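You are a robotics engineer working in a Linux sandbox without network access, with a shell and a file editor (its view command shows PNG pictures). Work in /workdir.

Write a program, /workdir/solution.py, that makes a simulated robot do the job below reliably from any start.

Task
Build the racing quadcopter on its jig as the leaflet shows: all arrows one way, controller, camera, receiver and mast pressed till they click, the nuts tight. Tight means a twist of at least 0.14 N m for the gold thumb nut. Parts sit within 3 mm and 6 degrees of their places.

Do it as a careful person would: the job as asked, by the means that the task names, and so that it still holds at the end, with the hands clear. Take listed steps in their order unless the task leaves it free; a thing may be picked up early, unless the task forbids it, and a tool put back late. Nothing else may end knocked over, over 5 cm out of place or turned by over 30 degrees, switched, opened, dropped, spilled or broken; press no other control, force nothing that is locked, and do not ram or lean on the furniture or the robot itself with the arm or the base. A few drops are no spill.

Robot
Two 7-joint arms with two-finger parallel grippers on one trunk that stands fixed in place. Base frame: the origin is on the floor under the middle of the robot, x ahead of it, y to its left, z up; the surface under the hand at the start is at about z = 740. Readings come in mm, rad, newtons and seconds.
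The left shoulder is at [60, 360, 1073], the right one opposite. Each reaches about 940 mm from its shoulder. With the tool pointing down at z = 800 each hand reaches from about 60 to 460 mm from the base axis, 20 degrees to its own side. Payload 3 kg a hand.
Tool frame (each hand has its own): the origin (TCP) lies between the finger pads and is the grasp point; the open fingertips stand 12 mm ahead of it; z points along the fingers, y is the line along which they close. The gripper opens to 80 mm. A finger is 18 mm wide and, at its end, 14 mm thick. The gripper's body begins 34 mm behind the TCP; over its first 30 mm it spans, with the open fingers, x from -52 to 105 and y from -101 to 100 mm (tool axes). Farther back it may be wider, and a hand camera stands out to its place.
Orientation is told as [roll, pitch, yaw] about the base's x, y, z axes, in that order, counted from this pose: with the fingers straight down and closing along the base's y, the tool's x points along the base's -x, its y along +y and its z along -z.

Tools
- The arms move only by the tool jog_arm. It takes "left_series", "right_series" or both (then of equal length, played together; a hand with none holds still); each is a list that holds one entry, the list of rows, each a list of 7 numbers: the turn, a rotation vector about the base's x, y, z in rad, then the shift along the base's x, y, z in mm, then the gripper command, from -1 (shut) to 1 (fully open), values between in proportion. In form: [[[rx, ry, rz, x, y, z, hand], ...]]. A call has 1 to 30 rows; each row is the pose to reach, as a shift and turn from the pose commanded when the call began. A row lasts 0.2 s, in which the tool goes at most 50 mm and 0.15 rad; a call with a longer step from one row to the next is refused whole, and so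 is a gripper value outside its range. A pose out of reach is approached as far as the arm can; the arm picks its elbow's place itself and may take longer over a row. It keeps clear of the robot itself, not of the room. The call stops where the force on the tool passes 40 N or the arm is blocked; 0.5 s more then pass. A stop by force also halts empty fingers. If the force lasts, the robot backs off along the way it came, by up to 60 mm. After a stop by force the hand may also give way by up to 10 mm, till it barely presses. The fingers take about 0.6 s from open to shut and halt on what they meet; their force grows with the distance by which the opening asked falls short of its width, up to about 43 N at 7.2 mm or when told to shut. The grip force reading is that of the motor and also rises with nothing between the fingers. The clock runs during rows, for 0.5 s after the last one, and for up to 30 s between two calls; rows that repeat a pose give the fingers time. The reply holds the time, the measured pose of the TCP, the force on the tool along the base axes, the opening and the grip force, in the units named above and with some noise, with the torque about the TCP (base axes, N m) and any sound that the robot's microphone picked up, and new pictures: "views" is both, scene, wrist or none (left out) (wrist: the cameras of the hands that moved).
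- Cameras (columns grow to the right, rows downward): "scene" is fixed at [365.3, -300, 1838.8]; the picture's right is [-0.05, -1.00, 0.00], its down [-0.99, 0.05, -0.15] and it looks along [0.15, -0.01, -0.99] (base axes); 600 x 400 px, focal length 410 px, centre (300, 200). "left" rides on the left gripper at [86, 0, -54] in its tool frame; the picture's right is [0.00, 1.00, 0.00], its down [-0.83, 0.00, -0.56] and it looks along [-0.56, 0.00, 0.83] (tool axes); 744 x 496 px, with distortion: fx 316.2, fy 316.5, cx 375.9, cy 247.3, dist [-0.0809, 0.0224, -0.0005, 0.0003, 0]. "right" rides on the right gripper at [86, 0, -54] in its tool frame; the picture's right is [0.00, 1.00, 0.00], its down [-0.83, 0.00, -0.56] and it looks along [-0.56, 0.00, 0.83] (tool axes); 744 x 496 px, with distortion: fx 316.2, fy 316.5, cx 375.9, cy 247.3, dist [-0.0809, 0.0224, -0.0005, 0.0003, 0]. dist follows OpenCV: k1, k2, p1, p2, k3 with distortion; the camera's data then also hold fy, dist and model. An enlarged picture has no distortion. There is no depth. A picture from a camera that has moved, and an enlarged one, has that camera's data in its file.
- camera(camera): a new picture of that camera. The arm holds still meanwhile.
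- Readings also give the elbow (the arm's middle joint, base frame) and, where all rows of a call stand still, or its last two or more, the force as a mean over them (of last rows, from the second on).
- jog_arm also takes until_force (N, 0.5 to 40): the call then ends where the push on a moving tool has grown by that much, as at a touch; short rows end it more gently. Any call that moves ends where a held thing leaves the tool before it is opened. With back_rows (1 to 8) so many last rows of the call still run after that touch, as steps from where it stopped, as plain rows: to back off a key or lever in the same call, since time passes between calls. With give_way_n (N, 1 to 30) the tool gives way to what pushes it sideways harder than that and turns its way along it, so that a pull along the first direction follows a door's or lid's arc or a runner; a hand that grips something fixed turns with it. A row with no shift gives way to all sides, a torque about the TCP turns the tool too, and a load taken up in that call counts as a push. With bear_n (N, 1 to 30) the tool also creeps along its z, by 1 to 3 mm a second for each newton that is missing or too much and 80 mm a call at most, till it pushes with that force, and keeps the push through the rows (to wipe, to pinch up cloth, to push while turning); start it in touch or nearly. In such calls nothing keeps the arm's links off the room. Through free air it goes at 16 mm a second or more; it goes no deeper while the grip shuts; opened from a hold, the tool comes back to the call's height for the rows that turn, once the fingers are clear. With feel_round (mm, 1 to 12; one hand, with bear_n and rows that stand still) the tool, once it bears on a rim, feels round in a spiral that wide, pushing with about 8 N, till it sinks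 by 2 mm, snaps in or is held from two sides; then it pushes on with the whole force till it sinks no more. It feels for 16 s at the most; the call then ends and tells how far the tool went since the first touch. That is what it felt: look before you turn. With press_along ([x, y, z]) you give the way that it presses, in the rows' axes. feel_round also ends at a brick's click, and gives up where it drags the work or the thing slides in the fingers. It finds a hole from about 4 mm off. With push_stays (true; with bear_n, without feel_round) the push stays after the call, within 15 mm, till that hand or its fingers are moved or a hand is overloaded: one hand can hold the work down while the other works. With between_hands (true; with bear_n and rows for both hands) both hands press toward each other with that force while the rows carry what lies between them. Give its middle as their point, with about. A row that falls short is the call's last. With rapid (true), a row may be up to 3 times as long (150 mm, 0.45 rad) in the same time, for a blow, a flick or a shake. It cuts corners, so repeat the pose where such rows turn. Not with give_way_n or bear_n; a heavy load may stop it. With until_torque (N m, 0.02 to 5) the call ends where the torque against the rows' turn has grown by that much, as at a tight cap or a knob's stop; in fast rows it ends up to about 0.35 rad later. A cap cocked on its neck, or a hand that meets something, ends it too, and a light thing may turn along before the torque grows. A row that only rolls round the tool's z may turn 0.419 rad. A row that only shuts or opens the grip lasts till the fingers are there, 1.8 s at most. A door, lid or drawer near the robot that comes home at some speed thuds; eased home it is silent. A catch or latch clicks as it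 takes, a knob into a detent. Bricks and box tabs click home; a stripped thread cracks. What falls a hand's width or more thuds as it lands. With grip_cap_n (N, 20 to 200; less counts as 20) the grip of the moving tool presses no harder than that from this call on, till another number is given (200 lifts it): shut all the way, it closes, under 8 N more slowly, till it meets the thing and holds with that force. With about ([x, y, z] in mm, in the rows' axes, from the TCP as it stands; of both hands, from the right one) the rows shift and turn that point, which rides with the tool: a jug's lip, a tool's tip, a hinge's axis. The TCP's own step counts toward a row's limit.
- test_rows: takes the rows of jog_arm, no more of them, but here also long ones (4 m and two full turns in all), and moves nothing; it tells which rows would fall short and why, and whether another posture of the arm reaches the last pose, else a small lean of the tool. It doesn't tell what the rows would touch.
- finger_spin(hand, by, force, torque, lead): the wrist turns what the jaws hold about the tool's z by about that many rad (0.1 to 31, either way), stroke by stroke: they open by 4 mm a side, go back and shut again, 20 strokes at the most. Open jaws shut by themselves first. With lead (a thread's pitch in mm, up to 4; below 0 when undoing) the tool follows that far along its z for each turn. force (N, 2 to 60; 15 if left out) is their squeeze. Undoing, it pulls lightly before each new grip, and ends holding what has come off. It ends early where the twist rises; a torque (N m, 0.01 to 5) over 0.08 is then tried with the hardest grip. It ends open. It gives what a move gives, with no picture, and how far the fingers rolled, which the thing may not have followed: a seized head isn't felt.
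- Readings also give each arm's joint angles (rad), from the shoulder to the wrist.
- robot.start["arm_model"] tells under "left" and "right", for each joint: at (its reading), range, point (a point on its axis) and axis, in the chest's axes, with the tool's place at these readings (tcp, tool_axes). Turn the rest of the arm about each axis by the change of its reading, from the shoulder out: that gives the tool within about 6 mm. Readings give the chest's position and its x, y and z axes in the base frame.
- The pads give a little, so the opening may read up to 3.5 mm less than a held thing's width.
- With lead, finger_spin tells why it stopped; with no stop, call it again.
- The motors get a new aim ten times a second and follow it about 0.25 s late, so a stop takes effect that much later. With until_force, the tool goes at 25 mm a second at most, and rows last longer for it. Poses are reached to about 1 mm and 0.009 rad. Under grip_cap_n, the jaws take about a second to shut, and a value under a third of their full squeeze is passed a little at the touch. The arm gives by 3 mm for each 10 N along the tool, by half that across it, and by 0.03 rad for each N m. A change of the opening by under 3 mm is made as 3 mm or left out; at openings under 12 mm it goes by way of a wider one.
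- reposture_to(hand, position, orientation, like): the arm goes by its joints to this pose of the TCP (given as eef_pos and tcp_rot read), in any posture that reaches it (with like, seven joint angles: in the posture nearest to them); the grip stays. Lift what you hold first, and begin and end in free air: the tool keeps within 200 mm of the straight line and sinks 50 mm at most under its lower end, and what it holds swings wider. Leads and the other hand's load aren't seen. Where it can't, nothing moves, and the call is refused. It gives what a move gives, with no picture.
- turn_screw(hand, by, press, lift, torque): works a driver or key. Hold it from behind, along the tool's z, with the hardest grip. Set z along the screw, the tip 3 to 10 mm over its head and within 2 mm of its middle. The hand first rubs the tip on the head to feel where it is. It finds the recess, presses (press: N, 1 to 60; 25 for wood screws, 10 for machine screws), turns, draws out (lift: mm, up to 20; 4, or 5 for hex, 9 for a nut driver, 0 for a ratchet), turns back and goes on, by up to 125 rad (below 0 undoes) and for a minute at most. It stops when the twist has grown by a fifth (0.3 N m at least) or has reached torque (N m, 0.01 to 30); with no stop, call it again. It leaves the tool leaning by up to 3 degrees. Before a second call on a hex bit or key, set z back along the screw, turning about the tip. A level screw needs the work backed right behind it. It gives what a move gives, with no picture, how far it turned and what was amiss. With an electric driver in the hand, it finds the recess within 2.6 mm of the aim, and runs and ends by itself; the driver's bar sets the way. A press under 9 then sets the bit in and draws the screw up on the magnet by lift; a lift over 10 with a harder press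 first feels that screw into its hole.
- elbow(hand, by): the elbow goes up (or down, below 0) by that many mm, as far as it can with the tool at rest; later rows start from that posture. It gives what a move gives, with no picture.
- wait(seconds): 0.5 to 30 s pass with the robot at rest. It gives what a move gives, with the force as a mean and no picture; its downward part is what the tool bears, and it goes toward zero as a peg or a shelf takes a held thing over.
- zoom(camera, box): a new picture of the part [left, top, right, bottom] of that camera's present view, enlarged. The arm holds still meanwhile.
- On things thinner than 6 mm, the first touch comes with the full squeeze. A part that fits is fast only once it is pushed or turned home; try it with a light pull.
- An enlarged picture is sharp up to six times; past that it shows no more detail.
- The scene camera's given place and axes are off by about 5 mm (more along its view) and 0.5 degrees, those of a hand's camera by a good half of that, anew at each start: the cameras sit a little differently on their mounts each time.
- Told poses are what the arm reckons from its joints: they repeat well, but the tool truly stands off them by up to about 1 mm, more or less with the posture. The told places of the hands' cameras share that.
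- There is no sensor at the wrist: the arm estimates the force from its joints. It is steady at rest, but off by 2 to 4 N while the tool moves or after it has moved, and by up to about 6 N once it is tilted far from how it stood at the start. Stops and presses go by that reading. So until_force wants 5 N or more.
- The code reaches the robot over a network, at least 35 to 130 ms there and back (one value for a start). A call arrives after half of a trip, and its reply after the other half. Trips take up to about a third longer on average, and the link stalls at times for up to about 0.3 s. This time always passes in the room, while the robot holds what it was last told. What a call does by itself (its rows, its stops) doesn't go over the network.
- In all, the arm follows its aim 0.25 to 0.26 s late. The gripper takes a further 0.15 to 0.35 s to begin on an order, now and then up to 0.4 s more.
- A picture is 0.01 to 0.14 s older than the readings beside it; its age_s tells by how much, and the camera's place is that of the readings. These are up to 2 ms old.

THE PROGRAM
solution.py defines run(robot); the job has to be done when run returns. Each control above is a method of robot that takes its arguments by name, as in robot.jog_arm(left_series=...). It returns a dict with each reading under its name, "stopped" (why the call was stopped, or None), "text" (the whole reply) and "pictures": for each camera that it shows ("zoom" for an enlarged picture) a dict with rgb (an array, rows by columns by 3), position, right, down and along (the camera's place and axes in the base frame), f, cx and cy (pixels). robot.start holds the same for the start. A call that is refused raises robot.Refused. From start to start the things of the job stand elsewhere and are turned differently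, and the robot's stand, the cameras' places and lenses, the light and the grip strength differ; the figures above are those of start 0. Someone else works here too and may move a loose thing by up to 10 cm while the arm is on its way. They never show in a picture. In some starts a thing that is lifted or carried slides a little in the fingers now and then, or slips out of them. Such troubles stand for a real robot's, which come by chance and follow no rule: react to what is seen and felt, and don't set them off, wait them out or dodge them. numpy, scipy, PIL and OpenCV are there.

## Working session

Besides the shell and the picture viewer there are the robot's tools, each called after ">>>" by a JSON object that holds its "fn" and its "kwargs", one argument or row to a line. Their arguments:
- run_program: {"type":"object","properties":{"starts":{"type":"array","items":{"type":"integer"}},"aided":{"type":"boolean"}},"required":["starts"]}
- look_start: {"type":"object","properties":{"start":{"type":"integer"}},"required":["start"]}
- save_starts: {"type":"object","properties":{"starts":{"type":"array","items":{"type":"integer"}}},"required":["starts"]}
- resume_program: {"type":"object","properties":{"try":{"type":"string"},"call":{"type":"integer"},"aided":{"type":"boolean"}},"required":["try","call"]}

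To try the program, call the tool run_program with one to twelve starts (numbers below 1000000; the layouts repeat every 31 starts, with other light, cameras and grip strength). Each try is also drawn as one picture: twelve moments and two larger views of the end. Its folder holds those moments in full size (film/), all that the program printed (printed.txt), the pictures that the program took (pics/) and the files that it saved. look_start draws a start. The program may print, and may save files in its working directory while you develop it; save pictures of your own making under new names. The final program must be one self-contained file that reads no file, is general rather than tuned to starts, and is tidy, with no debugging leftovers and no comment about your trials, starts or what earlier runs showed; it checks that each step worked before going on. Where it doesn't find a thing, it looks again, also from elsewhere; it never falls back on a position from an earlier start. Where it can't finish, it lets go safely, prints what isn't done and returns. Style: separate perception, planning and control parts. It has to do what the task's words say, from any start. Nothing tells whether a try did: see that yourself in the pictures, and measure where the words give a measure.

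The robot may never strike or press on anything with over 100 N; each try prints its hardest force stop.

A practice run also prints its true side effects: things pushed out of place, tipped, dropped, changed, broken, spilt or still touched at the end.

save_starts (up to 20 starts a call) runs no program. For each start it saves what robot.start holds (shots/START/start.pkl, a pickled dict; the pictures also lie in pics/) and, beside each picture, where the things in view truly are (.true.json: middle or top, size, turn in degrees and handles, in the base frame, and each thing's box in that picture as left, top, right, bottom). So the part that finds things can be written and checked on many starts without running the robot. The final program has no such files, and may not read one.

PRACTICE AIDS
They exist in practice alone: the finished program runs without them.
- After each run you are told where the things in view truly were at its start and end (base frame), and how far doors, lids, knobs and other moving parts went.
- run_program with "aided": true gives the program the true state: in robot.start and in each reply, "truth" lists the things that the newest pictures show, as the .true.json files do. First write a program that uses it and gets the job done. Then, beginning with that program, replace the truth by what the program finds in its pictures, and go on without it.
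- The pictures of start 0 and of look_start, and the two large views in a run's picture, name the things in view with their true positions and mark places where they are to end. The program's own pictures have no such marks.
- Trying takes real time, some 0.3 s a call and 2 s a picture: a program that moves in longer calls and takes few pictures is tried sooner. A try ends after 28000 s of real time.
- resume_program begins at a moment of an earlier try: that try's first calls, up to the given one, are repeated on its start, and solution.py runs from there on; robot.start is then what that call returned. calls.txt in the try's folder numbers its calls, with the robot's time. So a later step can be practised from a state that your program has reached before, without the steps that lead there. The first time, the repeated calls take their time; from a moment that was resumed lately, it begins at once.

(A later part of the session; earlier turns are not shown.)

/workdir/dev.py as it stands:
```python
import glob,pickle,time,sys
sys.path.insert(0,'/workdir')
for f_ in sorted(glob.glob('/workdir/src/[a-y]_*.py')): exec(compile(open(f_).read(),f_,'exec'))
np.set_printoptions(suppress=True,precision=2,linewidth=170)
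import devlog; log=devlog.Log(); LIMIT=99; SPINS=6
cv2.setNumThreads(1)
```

```bash
cd /workdir; wc -l src/*.py tmp/mock.py dev.py; cat tmp/m1.txt | tail -60; ps aux | grep python | head
```

```text
   267 src/a_geometry.py
   192 src/b_models.py
   142 src/c_world.py
   239 src/d_vision.py
   379 src/e_detect.py
   182 src/f_sense.py
    78 src/g_arm.py
   111 src/h_route.py
   199 src/i_grasp.py
   159 src/j_tactics.py
   114 src/k_hand.py
   221 src/l_rig.py
   303 src/m_job.py
    59 tmp/mock.py
     6 dev.py
  2651 total
== 4
   ! travel right no route [628. -81. 823.] [ 380. -380.  990.]
   standof:r> topplat:r> orangea:r>-15 deckpla:l> powerbo:r>15 receive:r> camera:r>49 standof:l> standof:l>-15 standof:l>15 nut:r>28 nut:r>-15 mast:l> sim 795 cpu 38
agent     4926  0.0  0.0    664   316 ?        D    16:08   0:00 grep python
```

```bash
cd /workdir; cat src/a_geometry.py src/b_models.py src/c_world.py
```

```text
import contextlib
import copy
import functools
import itertools
from collections import Counter, namedtuple

import cv2
import numpy as np
from scipy.ndimage import distance_transform_edt
from scipy.spatial import ConvexHull
from scipy.spatial.transform import Rotation

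# =====================================================================================
# Geometry (mm and rad; a pose is a 4 x 4 matrix)
# =====================================================================================

DEG = np.pi / 180
UP = np.array([0.0, 0.0, 1.0])


def shift(x=0.0, y=0.0, z=0.0):
    pose = np.eye(4)
    pose[:3, 3] = x, y, z
    return pose


def turn(x=0.0, y=0.0, z=0.0):
    """The pose of a rotation vector."""
    pose = np.eye(4)
    pose[:3, :3] = cv2.Rodrigues(np.array([x, y, z], float))[0]
    return pose


def motion(step):
    """The pose of six numbers: a shift, then a rotation vector."""
    pose = turn(*step[3:6])
    pose[:3, 3] = step[:3]
    return pose


def flat(x, y, z, yaw):
    return motion([x, y, z, 0, 0, yaw])


def inverse(pose):
    back = np.eye(4)
    back[:3, :3] = pose[:3, :3].T
    back[:3, 3] = -pose[:3, :3].T @ pose[:3, 3]
    return back


def apply(pose, points):
    return np.asarray(points, float) @ pose[:3, :3].T + pose[:3, 3]


def placed(poses, points):
    """The points in each of many poses."""
    return points @ poses[:, :3, :3].transpose(0, 2, 1) + poses[:, None, :3, 3]


def raised(pose, height):
    return shift(z=height) @ pose


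def moved(pose, step):
    """The pose shifted, and turned about its own origin, along the base's axes."""
    result = turn(*step[3:6]) @ pose
    result[:3, 3] = pose[:3, 3] + step[:3]
    return result


def step_between(start, end):
    """The step for which moved(start, step) is end."""
    spin = Rotation.from_matrix(end[:3, :3] @ start[:3, :3].T).as_rotvec()
    return np.r_[end[:3, 3] - start[:3, 3], spin]


def yaw_of(pose):
    return np.arctan2(pose[1, 0], pose[0, 0])


def heading_of(tool):
    """How far a tool that points down is turned about the upright."""
    return np.arctan2(-tool[0, 1], tool[1, 1])


def tilt_of(pose):
    return np.arccos(np.clip(pose[2, 2], -1, 1))


def wrap(angle):
    return (angle + np.pi) % (2 * np.pi) - np.pi


def norm(vectors):
    vectors = np.asarray(vectors, float)
    return np.sqrt(np.einsum("...k,...k->...", vectors, vectors))


def unit(vectors):
    return vectors / (norm(vectors)[..., None] + 1e-12)


def circle(x, y, radius, corners=None):
    angles = np.linspace(0, 2 * np.pi, corners or (24 if radius < 5.5 else 40), endpoint=False)
    return np.c_[x + radius * np.cos(angles), y + radius * np.sin(angles)]


def mirrored(half):
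    """A closed outline from its half on the +y side."""
    return np.array(list(half) + [(x, -y) for x, y in half[::-1] if y != 0], float)


def at_height(outline, z):
    return np.c_[outline, np.full(len(outline), float(z))]


def prism(outline, low, high):
    return np.vstack([at_height(outline, low), at_height(outline, high)])


def box(x0, x1, y0, y1, z0, z1):
    return np.array(list(itertools.product((x0, x1), (y0, y1), (z0, z1))), float)


def lathe(x, y, *profile):
    """An upright round solid from its (radius, height) pairs."""
    corners = len(circle(0, 0, profile[0][0]))
    return np.vstack([at_height(circle(x, y, radius, corners), z) for radius, z in profile])


def cylinder(x, y, radius, low, high):
    return lathe(x, y, (radius, low), (radius, high))


def rod(start, end, radius):
    start, end = np.array(start, float), np.array(end, float)
    way = unit(end - start)
    side = unit(np.cross(way, UP))
    ring = circle(0, 0, radius) @ np.array([side, np.cross(way, side)])
    return np.vstack([start + ring, end + ring])


def rounded_box(x0, x1, y0, y1, z0, z1, radius):
    ball = unit(np.array([p for p in itertools.product((0, 0.45, 1), repeat=3) if max(p) == 1]))
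    inner = box(x0 + radius, x1 - radius, y0 + radius, y1 - radius, z0 + radius, z1 - radius)
    return np.vstack([corner + radius * ball * out for corner, out in zip(inner, box(-1, 1, -1, 1, -1, 1))])


class Solid:
    """A convex solid, as its bounding planes."""

    def __init__(self, corners):
        self.corners = corners
        self.hull = ConvexHull(corners)
        self.planes = np.unique(self.hull.equations.round(4), axis=0)
        self.middle = (corners.min(0) + corners.max(0)) / 2
        self.radius = norm(corners - self.middle).max()
        self.rims = corners
        if len(corners) <= 16:
            pairs = corners[np.array(list(itertools.combinations(range(len(corners)), 2)))]
            self.rims = np.vstack([corners] + [pairs[:, 0] + share * (pairs[:, 1] - pairs[:, 0]) for share in (0.3, 0.7)])

    def gaps(self, points):
        """A lower bound of each point's distance; below zero inside."""
        return (points @ self.planes[:, :3].T + self.planes[:, 3]).max(1)

    def skin(self, spacing):
        """Points all over the solid's surface, about that far apart."""
        points = [self.corners]
        for a, b, c in self.corners[self.hull.simplices]:
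            count = int(max(norm(a - b), norm(b - c), norm(c - a)) / spacing * 2) + 1
            u, v = np.array([(i, j) for i in range(count + 1) for j in range(count + 1 - i)]).T[..., None] / count
            points.append(a + u * (b - a) + v * (c - a))
        points = np.vstack(points)
        return points[np.unique(np.round(points / spacing), axis=0, return_index=True)[1]]

    def heights(self, pose, places):
        """How low and how high the solid, in that pose, reaches over each place; low is above high beside it."""
        normals = self.planes[:, :3] @ pose[:3, :3].T
        room = (normals @ pose[:3, 3] - self.planes[:, 3]) - places @ normals[:, :2].T
        rise = np.where(np.abs(normals[:, 2]) < 1e-4, 1e-4, normals[:, 2])
        return (room[:, rise < 0] / rise[rise < 0]).max(1), (room[:, rise > 0] / rise[rise > 0]).min(1)

    def hides(self, points, eye, grown):
        """Which points the solid, grown by that much, hides from the eye."""
        rays = eye - points
        share = np.clip(((self.middle - points) * rays).sum(1) / (rays * rays).sum(1), 0, 1)
        hidden = norm(points + share[:, None] * rays - self.middle) < self.radius + max(grown, 0)
        if hidden.any():
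            height = points[hidden] @ self.planes[:, :3].T + self.planes[:, 3] - grown
            slope = rays[hidden] @ self.planes[:, :3].T
            cut = -height / np.where(np.abs(slope) < 1e-9, 1e-9, slope)
            enter = np.where(slope <= -1e-9, cut, 0).max(1)
            leave = np.where(slope > -1e-9, cut, 1).min(1)
            hidden[hidden] = np.maximum(enter, 0) < leave
        return hidden


class Shape:
    """A rigid thing: convex solids, and outlines (holes, prints) that face up in its own frame.

    Both come as (colour, corners); the colour is None where it tells nothing.
    """

    def __init__(self, solids, marks=(), spacing=1.0):
        self.colours = [colour for colour, _ in solids]
        self.solids = [Solid(corners) for _, corners in solids]
        self.marks = list(marks)
        self.corners = np.vstack([corners for _, corners in list(solids) + self.marks])
        ends, sides, first = [], [], 0
        for solid in self.solids:
            normals = solid.hull.equations[:, :3]
            for face, (triangle, others) in enumerate(zip(solid.hull.simplices, solid.hull.neighbors)):
                for k, other in enumerate(others):
                    if face < other and normals[face] @ normals[other] < 0.99999:
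                        ends.append(first + np.delete(triangle, k))
                        sides.append((normals[face], normals[other]))
            first += len(solid.corners)
        for _, mark in marks:
            ends += [first + np.array([k, (k + 1) % len(mark)]) for k in range(len(mark))]
            sides += [(UP, UP)] * len(mark)
            first += len(mark)
        ends, sides = np.array(ends), np.array(sides)
        lengths = norm(self.corners[ends[:, 1]] - self.corners[ends[:, 0]])
        counts = np.maximum(1, np.round(lengths / spacing)).astype(int)
        edge = np.repeat(np.arange(len(ends)), counts)
        self.ends, self.sides, self.lengths = ends[edge], sides[edge], (lengths / counts)[edge]
        self.share = np.concatenate([(np.arange(n) + 0.5) / n for n in counts])[:, None]
        start, end = self.corners[self.ends[:, 0]], self.corners[self.ends[:, 1]]
        self.points, self.tangents = start + self.share * (end - start), unit(end - start)
        bend = (self.sides[:, 0] * self.sides[:, 1]).sum(1)
        self.sharp = (bend < 0.5) | (bend == 1)
        self.middle = (self.corners.min(0) + self.corners.max(0)) / 2
        self.radius = norm(self.corners - self.middle).max()

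    def hides(self, points, eye, grown=-0.05):
        hidden = np.zeros(len(points), bool)
        for solid in self.solids:
            hidden[~hidden] = solid.hides(points[~hidden], eye, grown)
        return hidden

    def edges_seen(self, eye, most):
        """Indices of up to so many edge points that show from the eye (given in the shape's frame)."""
        facing = np.einsum("nkj,nj->nk", self.sides, eye - self.points) > 0
        seen = np.flatnonzero((facing[:, 0] != facing[:, 1]) | (facing[:, 0] & self.sharp))
        run = np.cumsum(self.lengths[seen])
        seen = seen[np.unique(np.searchsorted(run, np.linspace(0, run[-1], most, endpoint=False)))]
        return seen[~self.hides(self.points[seen], eye)]

    def gaps(self, points):
        return np.min([solid.gaps(points) for solid in self.solids], axis=0)

    def relief(self, pose, pitch=1.0):
        """The shape from above, on a grid: its first cell, and each cell's top, solid (or -1) and that solid's foot."""
        corners = apply(pose, self.corners)[:, :2] / pitch
        first = np.floor(corners.min(0)).astype(int) - 1
        size = np.ceil(corners.max(0)).astype(int) + 2 - first
        top, foot, owner = np.full(size, -np.inf, np.float32), np.zeros(size, np.float32), np.full(size, -1)
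        for index, solid in enumerate(self.solids):
            span = apply(pose, solid.corners)[:, :2] / pitch - first
            cells = np.mgrid[tuple(slice(int(a), int(b) + 2) for a, b in zip(span.min(0), span.max(0)))].reshape(2, -1)
            low, high = solid.heights(pose, (cells.T + first) * pitch)
            above = (low <= high) & (high > top[tuple(cells)])
            cells = tuple(cells[:, above])
            top[cells], foot[cells], owner[cells] = high[above], low[above], index
        return first, top, owner, foot
# =====================================================================================
# The kit. A part's frame has its origin on the underside, x along the arrow and z up.
# =====================================================================================

def arrow(x, length, z):
    half = [(x - length / 2, 0.13 * length), (x, 0.13 * length), (x, 0.35 * length), (x + length / 2, 0)]
    return at_height(mirrored(half), z)


def hole(x, y, radius, z):
    return None, at_height(circle(x, y, radius), z)


def pin(x, y, radius, low, high, bevel, run=None):
    return lathe(x, y, (radius, low), (radius, high - (run or bevel)), (radius - bevel, high))


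def four(x, y):
    return [(x, y), (x, -y), (-x, y), (-x, -y)]


def block(half_x, half_y, bevel, low, high):
    half = [(-half_x, half_y - bevel), (bevel - half_x, half_y), (half_x - bevel, half_y), (half_x, half_y - bevel)]
    return prism(mirrored(half), low, high)


def motor_arm(colour):
    """The origin is at the hole for the stud, and the motor lies along x."""
    return Shape([(colour, prism(mirrored([(-21, 5), (-8, 8.5), (84, 7.1)]), 0, 5)),
                  (colour, cylinder(96, 0, 15.5, 0, 5)), (colour, rounded_box(34, 60, -5.8, 5.8, 3, 10, 1.2)),
                  ("black", box(60, 83, -3.9, 3.9, 4, 6.6)), (None, cylinder(96, 0, 12, 5, 10)),
                  ("black", pin(96, 0, 13.9, 10, 24, 0.8)), (None, pin(96, 0, 2.5, 24, 34, 0.5))],
                 [hole(0, 0, 2.7, 5), hole(-15, 0, 1.75, 5)] + [hole(96 + x, y, 2.55, 24) for x, y in circle(0, 0, 8.5, 6)])


STUDS = four(40, 22)
POSTS = four(15.25, 15.25)
PLATE = prism(mirrored([(-75, 18), (-52, 29), (52, 29), (80, 14)]), 0, 3)
BOARD = mirrored([(-20.5, 16.5), (-19.33, 19.33), (-16.5, 20.5), (16.5, 20.5), (19.33, 19.33), (20.5, 16.5)])
STUD_HOLES = [hole(x, y, 2.8, 3) for x, y in STUDS]

SHAPES = {
    "jig": Shape(
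        [("wood", box(-124.3, 124.3, -106.3, 106.3, 0, 6)), (None, box(-71.75, 74.65, -19.8, 19.8, 6, 17.6)),
         (None, pin(-63, 0, 4.9, 17.6, 24.9, 0.8)), (None, pin(65.9, 0, 3, 17.6, 24.9, 0.8))]
        + [(None, cylinder(x, y, 11.75, 6, 20.6)) for x, y in four(107.5, 89.6)],
        [("orange", arrow(99.8, 35.8, 6))], spacing=2),
    "rack": Shape(
        [("wood", box(-130, 130, -57.5, 57.5, 0, 5))]
        + [("wood", box(-130, 130, y - 4, y + 4, 5, 15)) for y in (-39.5, 39.5)], spacing=3),
    "peg strip": Shape(
        [("wood", box(-80, 80, -16, 16, 0, 5.5))] + [(None, cylinder(x, 0, 2.2, 5.5, 16)) for x in (-60, -20, 20, 60)],
        spacing=2),
    "leaflet": Shape(
        [("white", np.array([(x, y, z) for y in (-210, 210) for x, z in ((0, 0), (131, 266.5), (132, 266), (1, 0))])),
         (None, np.array([(x, y, z) for y in (-209, 209) for x, z in ((2, 0), (62, 120), (165, 0))]))], spacing=5),
    "bottom plate": Shape(
        [("black", PLATE)] + [(None, pin(x, y, 2.5, 3, 52.4, 1, 1.2)) for x, y in STUDS]
        + [(None, pin(x, y, 1.4, 3, 7.6, 0.5)) for x, y in four(29.39, 11.39)],
        [("orange", arrow(0, 32.2, 3.15)), hole(-63, 0, 5.25, 3), hole(66, 0, 3.25, 3)]),
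    "orange arm": motor_arm("orange"),
    "white arm": motor_arm("white"),
    "deck plate": Shape(
        [("grey", PLATE)] + [(None, pin(x, y, 1.5, 3, 22.4, 0.6, 1.2)) for x, y in POSTS]
        + [(None, pin(x, 0, radius, 3, 8, 0.6)) for x, radius in ((-64, 2.5), (-53.5, 1.5), (56, 2.5), (66.5, 1.5))],
        [("orange", arrow(31, 14.1, 3.1)), ("black", at_height(mirrored([(-11.5, 11.5), (11.5, 11.5)]), 3.2))]
        + STUD_HOLES),
    "power board": Shape(
        [("blue", prism(BOARD, 0, 9)), ("black", rod((-25, -9, 4.5), (-25, 9, 4.5), 4.35))],
        [("white", arrow(0, 20.1, 9)), ("black", at_height([(-9, -15), (9, -15), (9, -19), (-9, -19)], 9))]
        + [hole(x, y, 1.9, 9) for x, y in POSTS]),
    "controller": Shape(
        [("red", prism(BOARD, 4.3, 10)), ("black", prism(BOARD, 0, 4.3))],
        [("white", arrow(0, 20.1, 10))] + [hole(x, y, 1.9, 10) for x, y in POSTS]),
    "receiver": Shape(
        [("green", rounded_box(-10.9, 10.9, -9.4, 9.4, 6.4, 16, 1.4)), ("green", block(10.7, 9.2, 0.8, 0, 6.4))]
        + [("black", rod((-10.9, 5.2 * side, 11.7), (-26.8, 10.9 * side, 15.4), 1.3)) for side in (1, -1)]),
    "camera": Shape(
        [("yellow", rounded_box(-11, 11, -9.5, 9.5, 5.5, 24, 2.1)), ("yellow", block(10.9, 9.4, 1.2, 0, 5.5)),
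         ("black", apply(shift(0, 0, 14.5) @ turn(0, np.pi / 2, 0), pin(0, 0, 6.9, 11, 20, 1)))]),
    "standoff": Shape([("purple", cylinder(0, 0, 6, 0, 30))], [hole(0, 0, 2.9, 30)]),
    "top plate": Shape(
        [("black", PLATE), (None, pin(0, 0, 4, 3, 12.2, 1))], [("orange", arrow(64, 22.2, 3.1))] + STUD_HOLES),
    "nut": Shape([("yellow", cylinder(0, 0, 10.1, 2.1, 12)), (None, cylinder(0, 0, 7.2, 0, 2.1))], [hole(0, 0, 2.7, 12)]),
    "mast": Shape(
        [("white", lathe(0, 0, (19, 36), (19, 41), (18.6, 42.5), (17.5, 43.6), (16, 44))),
         ("black", cylinder(0, 0, 14, 0, 9.5)), ("black", cylinder(0, 0, 8.6, 9.5, 12.2)),
         ("black", cylinder(0, 0, 4, 12.2, 36))]),
}

ROUND = ("standoff", "nut", "mast")
SIDES = [(0, 1, 0), (0, -1, 0)]
FALLEN = {  # the directions, in a part's frame, that can point down when it does not stand upright
    "bottom plate": [(0, 0, 1), (0, 1, 0.09), (0, -1, 0.09)], "deck plate": [(0, 0.25, 1), (0, -0.25, 1)],
    "top plate": [(0, 0.2, 1), (0, -0.2, 1)], "orange arm": [(-0.07, 1, 0.08), (-0.07, -1, 0.08)],
    "white arm": [(-0.07, 1, 0.08), (-0.07, -1, 0.08)], "power board": [(0, 0, 1), (1, 0, 0)] + SIDES,
    "controller": [(0, 0, 1), (1, 0, 0), (-1, 0, 0)] + SIDES, "receiver": SIDES + [(0, 0, 1), (1, 0, 0)],
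    "camera": SIDES + [(0, 0, 1), (-1, 0, 0)], "standoff": [(0, 1, 0)], "nut": [(0, 0, 1), (0, 1, 0)],
    "mast": [(0, 1, -0.14), (0, 0, 1)]}


@functools.cache
def rests(kind):
    """The poses in which a thing can lie on a level top, its middle over the origin; upright comes first."""
    shape, poses = SHAPES[kind], []
    for down in unit(np.array([-UP] + FALLEN.get(kind, []), float)):
        axis = np.cross(down, -UP)
        pose = turn(*(unit(axis) if axis.any() else np.array([1.0, 0, 0])) * np.arccos(-down[2]))
        middle = apply(pose, shape.middle)
        poses.append(shift(-middle[0], -middle[1], -apply(pose, shape.corners)[:, 2].min()) @ pose)
    return poses


def rest_of(kind, pose):
    """The number of the rest that this pose is nearest to."""
    if kind in ROUND:
        return int(np.argmin([abs(rest[2, 2] - pose[2, 2]) for rest in rests(kind)]))
    return int(np.argmax([rest[2, :3] @ pose[2, :3] for rest in rests(kind)]))


TOOL_DOWN = np.diag([-1.0, 1.0, -1.0, 1.0])
FULLY_OPEN = 80.0


def finger_solids(width):
    """The two fingers, that far apart, in the tool's frame: pads, tips and their slanted stems."""
    side = [(-8.55, -5.3), (8.55, -5.3), (8.55, 9.85), (6.2, 12), (-6.2, 12), (-8.55, 9.85)]
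    stem = [(8.55, 8.1, -5.3), (8.55, 15.6, -5.3), (10.6, 25.05, -22.5), (10.6, 17.4, -22.5)]
    finger = [np.array([(x, y, z) for x, z in side for y in faces]) for faces in ((-0.1, 9.45), (9.45, 14.3))]
    finger.append(np.array([(sign * x, y, z) for sign in (1, -1) for x, y, z in stem]))
    return [apply(turn(z=angle) @ shift(y=width / 2), solid) for angle in (0, np.pi) for solid in finger]


def palm_solids(width):
    """The rest of the hand: the fingers' roots, the body, the box and the camera on it, and the flange."""
    roots = [apply(turn(z=angle) @ shift(y=width / 2), box(-10.6, 10.6, 11, 26, -34, -22.5)) for angle in (0, np.pi)]
    body = np.vstack([box(-21, 21, -101, 101, -36, -34), box(-32, 32, -104, 104, -100, -60)])
    return roots + [body, box(-53, -26, -16, 16, -84, -46), box(26, 106, -22, 22, -85, -58),
                    box(72, 106, -16, 16, -60, -43), cylinder(0, 0, 48, -160, -88)]


@functools.lru_cache(maxsize=8)
def hand_shape(width):
    return Shape([(None, solid) for solid in finger_solids(width) + palm_solids(width)[:3]], spacing=50)


# A seat: where a part belongs in the jig's frame, how far above that its holes meet the pins, and how it is made fast.
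Seat = namedtuple("Seat", "kind pose entry fastening", defaults=[None])
ARM_SEATS = [Seat("orange arm" if x > 0 else "white arm", flat(x, y, 21, np.arctan2(np.sign(y), np.sign(x))), 49.4)
             for x, y in STUDS]
SEATS = ([Seat("bottom plate", shift(z=18), 7)] + ARM_SEATS
         + [Seat("deck plate", shift(z=26), 44.4), Seat("power board", shift(z=29), 19.4),
            Seat("controller", shift(z=38), 10.4, "click"), Seat("receiver", shift(-59, 0, 29), 5, "click"),
            Seat("camera", shift(61, 0, 29), 5, "click")]
         + [Seat("standoff", shift(x, y, 29), 41.4) for x, y in STUDS] + [Seat("top plate", shift(z=59), 11.4)]
         + [Seat("nut", shift(x, y, 62), 8.4, "thread") for x, y in STUDS] + [Seat("mast", shift(z=62), 9.2, "click")])
KIT = Counter(seat.kind for seat in SEATS)

# A pinch: a point between two faces, the line across them (None if the part is round there), their distance,
# how far past the point the fingertips should and must reach, and a cost. Those under 1 are firm enough for fitting.
# In a skew pinch the pads do not lie flat on faces, so the part may turn between them.
Pinch = namedtuple("Pinch", "point axis width sink least cost skew", defaults=[False])
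ALONG, ACROSS = (1, 0, 0), (0, 1, 0)


def edge_pinches(*places):
    return [Pinch((x, 0, 1.5), ACROSS, 58, 4, 0.8, abs(x) / 40) for x in places]


ARM_PINCHES = [Pinch((x, 0, 2.5), ACROSS, width, 4, 1, cost) for x, width, cost in
               ((46, 15.4, 0), (30, 15.8, 0.5), (62, 14.9, 0.6))] + [Pinch((96, 0, 17), None, 27.8, 5, 2, 2)]
BOARD_PINCHES = [Pinch((0, 0, 5), ACROSS, 41, 4, 1, 0), Pinch((0, 0, 5), (0, 0, 1), 10, 5, 1, 2)] + [
    Pinch((0, 0, 5), (1, y, 0), 54.7, 4, 1, 3) for y in (1, -1)]
PINCHES = {
    "bottom plate": edge_pinches(0, 9, -9) + [Pinch((x, 0, 42), ACROSS, 49, 6, 2, 2) for x in (40, -40)]
    + [Pinch((x, y, 40), None, 5, 6, 3, 4) for x, y in STUDS],
    "deck plate": edge_pinches(0, 10, -10, 25, -25) + [Pinch((0, 0, 14), (1, y, 0), 46.1, 5, 2, 3) for y in (1, -1)]
    + [Pinch((0, y, 14), ALONG, 33.5, 5, 2, 2.5) for y in (15.25, -15.25)]
    + [Pinch((x, 0, 14), ACROSS, 33.5, 5, 2, 2.5) for x in (15.25, -15.25)],
    "top plate": edge_pinches(0, 12, -12, 25, -25, 38, -38) + [Pinch((0, 0, 8), None, 8, 4, 2, 2.5)],
    "orange arm": ARM_PINCHES, "white arm": ARM_PINCHES,
    "power board": BOARD_PINCHES + [Pinch((-4.4, 0, 4.5), ALONG, 49.9, 4, 2, 1.5)],
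    "controller": BOARD_PINCHES + [Pinch((0, 0, 5), ALONG, 41, 4, 1, 0.2)],
    "receiver": [Pinch((0, 0, 9), ACROSS, 18.8, 5, 2, 0), Pinch((0, 0, 8), (0, 0, 1), 16, 5, 2, 1)],
    "camera": [Pinch((0, 0, 14.5), ACROSS, 19, 5, 2, 0), Pinch((4.5, 0, 14.5), ALONG, 31, 8, 3, 1),
               Pinch((0, 0, 12), (0, 0, 1), 24, 6, 2, 1)],
    "standoff": [Pinch((0, 0, 24), None, 12, 5, 2.5, 0), Pinch((0, 0, 6), None, 12, 5, 2.5, 1),
                 Pinch((0, 0, 15), (0, 0, 1), 30, 5, 2.5, 1)],
    "nut": [Pinch((0, 0, 7), None, 20.2, 4.5, 2, 0), Pinch((0, 0, 6), (0, 0, 1), 12, 5, 2.5, 1)],
    "mast": [Pinch((0, 0, 38.5), None, 38, 6, 2.5, 0), Pinch((0, 0, 5), None, 28, 5, 2.5, 1.5),
             Pinch((0, 0, 22), (0, 0, 1), 44, 5, 2.5, 2)],
}
# =====================================================================================
# The world: what stands where, and how high the hand has to be to clear it
# =====================================================================================

TIGHT, WIDE, ROOMY = 1.2, 4.0, 12.0  # sideways margins: for the fingers, for the rest of the hand, and on the way
Load = namedtuple("Load", "thing hold pinch")  # a part in the hand, its pose in the tool's frame, and where it is held


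def looked_up(first, heights, places, pitch=1.0):
    """The heights of a grid with an empty border, at these places."""
    rows, columns = (np.clip(places[..., k] / pitch - first[k] + 0.5, 0, heights.shape[k] - 1).astype(np.intp)
                     for k in (0, 1))
    return heights[rows, columns]


class Thing:
    """Something on the table; doubt is how far off (mm) its pose may be."""

    def __init__(self, kind, pose, doubt):
        self.kind, self.shape, self.seat = kind, SHAPES[kind], None
        self.put(pose, doubt)

    def put(self, pose, doubt):
        self.pose, self.doubt, self.reliefs = pose, doubt, {}
        self.middle, corners = apply(pose, self.shape.middle), apply(pose, self.shape.corners)
        self.low, self.high = corners.min(0), corners.max(0)

    @property
    def body(self):
        return self.shape, self.pose

    def heights(self, places, margin):
        """How high the thing reaches within that margin of each place; 0 where it is farther off."""
        if not self.reliefs:
            first, top, _, _ = self.shape.relief(self.pose)
            self.reliefs[0] = first, np.maximum(top, 0)
        grow = round(margin + self.doubt) if margin else 0
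        if grow not in self.reliefs:
            first, top = self.reliefs[0]
            disc = cv2.getStructuringElement(cv2.MORPH_ELLIPSE, (2 * grow + 1,) * 2)
            self.reliefs[grow] = first - grow, cv2.dilate(np.pad(top, grow), disc)
        return looked_up(*self.reliefs[grow], places)

    def lies_on(self, other):
        if (self.low[:2] > other.high[:2]).any() or (self.high[:2] < other.low[:2]).any():
            return False
        first, _, owner, foot = self.shape.relief(self.pose)
        below = other.heights(np.argwhere(owner >= 0) + first, 0)
        gaps = (foot[owner >= 0] - below)[below > 0]
        return len(gaps) > 8 and np.median(gaps) > -2.5


class World:
    def __init__(self, level):
        self.level, self.things, self.walls, self.jig = level, [], [], None
        self.hints, self.random = [], np.random.default_rng(0)
        self.clutter = np.zeros(2), np.zeros((1, 1), np.float32), 1.0

    def loose(self, *kinds):
        return [thing for thing in self.things if thing.kind in (kinds or KIT) and not thing.seat]

    def fixed(self):
        return [thing for thing in self.things if thing.kind not in KIT or thing.seat]

    def others(self, *left_out):
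        return [thing for thing in self.things if thing not in left_out]

    def missing(self, kind):
        return KIT[kind] - sum(thing.kind == kind for thing in self.things)

    def occupant(self, seat):
        return next((thing for thing in self.things if thing.seat is seat), None)

    def open_seats(self, *kinds):
        return [seat for seat in SEATS if seat.kind in (kinds or KIT) and not self.occupant(seat)]

    def finished_build(self):
        return [Thing(seat.kind, self.jig.pose @ seat.pose, 0.0) for seat in SEATS]

    def to_come(self, seat):
        """The parts that will be built in between now and this seat's turn."""
        earlier = itertools.takewhile(lambda pair: pair[0] is not seat, zip(SEATS, self.finished_build))
        return [thing for other, thing in earlier if not self.occupant(other)]

    def heights(self, places, margin, things):
        """How high the table, the walls or these things reach within that margin of each place."""
        heights = np.full(places.shape[:-1], self.level, np.float32)
        flat_list = places.reshape(-1, places.shape[-1])
        low, high = flat_list.min(0), flat_list.max(0)
        for thing in things:
            reach = margin + thing.doubt + 1
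            near = (thing.low[:2] - reach < high[:2]).all() and (thing.high[:2] + reach > low[:2]).all()
            if near and (len(low) < 3 or thing.high[2] + 30 > low[2]):
                np.maximum(heights, thing.heights(places, margin), out=heights)
        for out, distance in self.walls:
            if (np.maximum(low[:2] * out[:2], high[:2] * out[:2])).sum() > distance - margin:
                heights[places[..., :2] @ out[:2] > distance - margin] = 1e4
        return heights

    def rise(self, points, margin, things):
        """How far each set of points has to go up to be over all that is within the margin; far below zero, a bound."""
        return np.maximum((self.heights(points, margin, things) - points[..., 2]).max(-1), -30)

    def clutter_at(self, places):
        """How high something that is no known thing may reach at each place."""
        first, heights, pitch = self.clutter
        return self.level + looked_up(first, heights, places, pitch)


def skin_of(solids, spacing):
    """Points over the outside of these solids."""
    points = np.vstack([solid.skin(spacing) for solid in solids])
    return points[np.min([solid.gaps(points) for solid in solids], axis=0) > -1]


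@functools.cache
def part_points(kind):
    return skin_of(SHAPES[kind].solids, 3.5)


PAD = box(-9, 9, 0, 14.3, -5.3, 12)
FINGER_POINTS = skin_of([Solid(corners) for corners in (PAD, finger_solids(0)[2], palm_solids(0)[0])], 2.6)
PALM_POINTS = skin_of([Solid(corners) for corners in palm_solids(0)[2:]], 8.0)
PALM_POINTS = PALM_POINTS[(PALM_POINTS[:, 2] > -99) | (norm(PALM_POINTS[:, :2]) > 45)]


def finger_points(width):
    one = FINGER_POINTS + [0, width / 2, 0]
    return np.vstack([one, one * [-1, -1, 1]])


def finger_rise(world, poses, width, things, margin=TIGHT):
    return world.rise(placed(poses, finger_points(width)), margin, things) + 0.3


def palm_rise(world, poses, things, margin=WIDE):
    return world.rise(placed(poses, PALM_POINTS), margin, things) + 2.5


def hand_rise(world, poses, width, things, margin=TIGHT):
    return np.maximum(finger_rise(world, poses, width, things, margin), palm_rise(world, poses, things))
```

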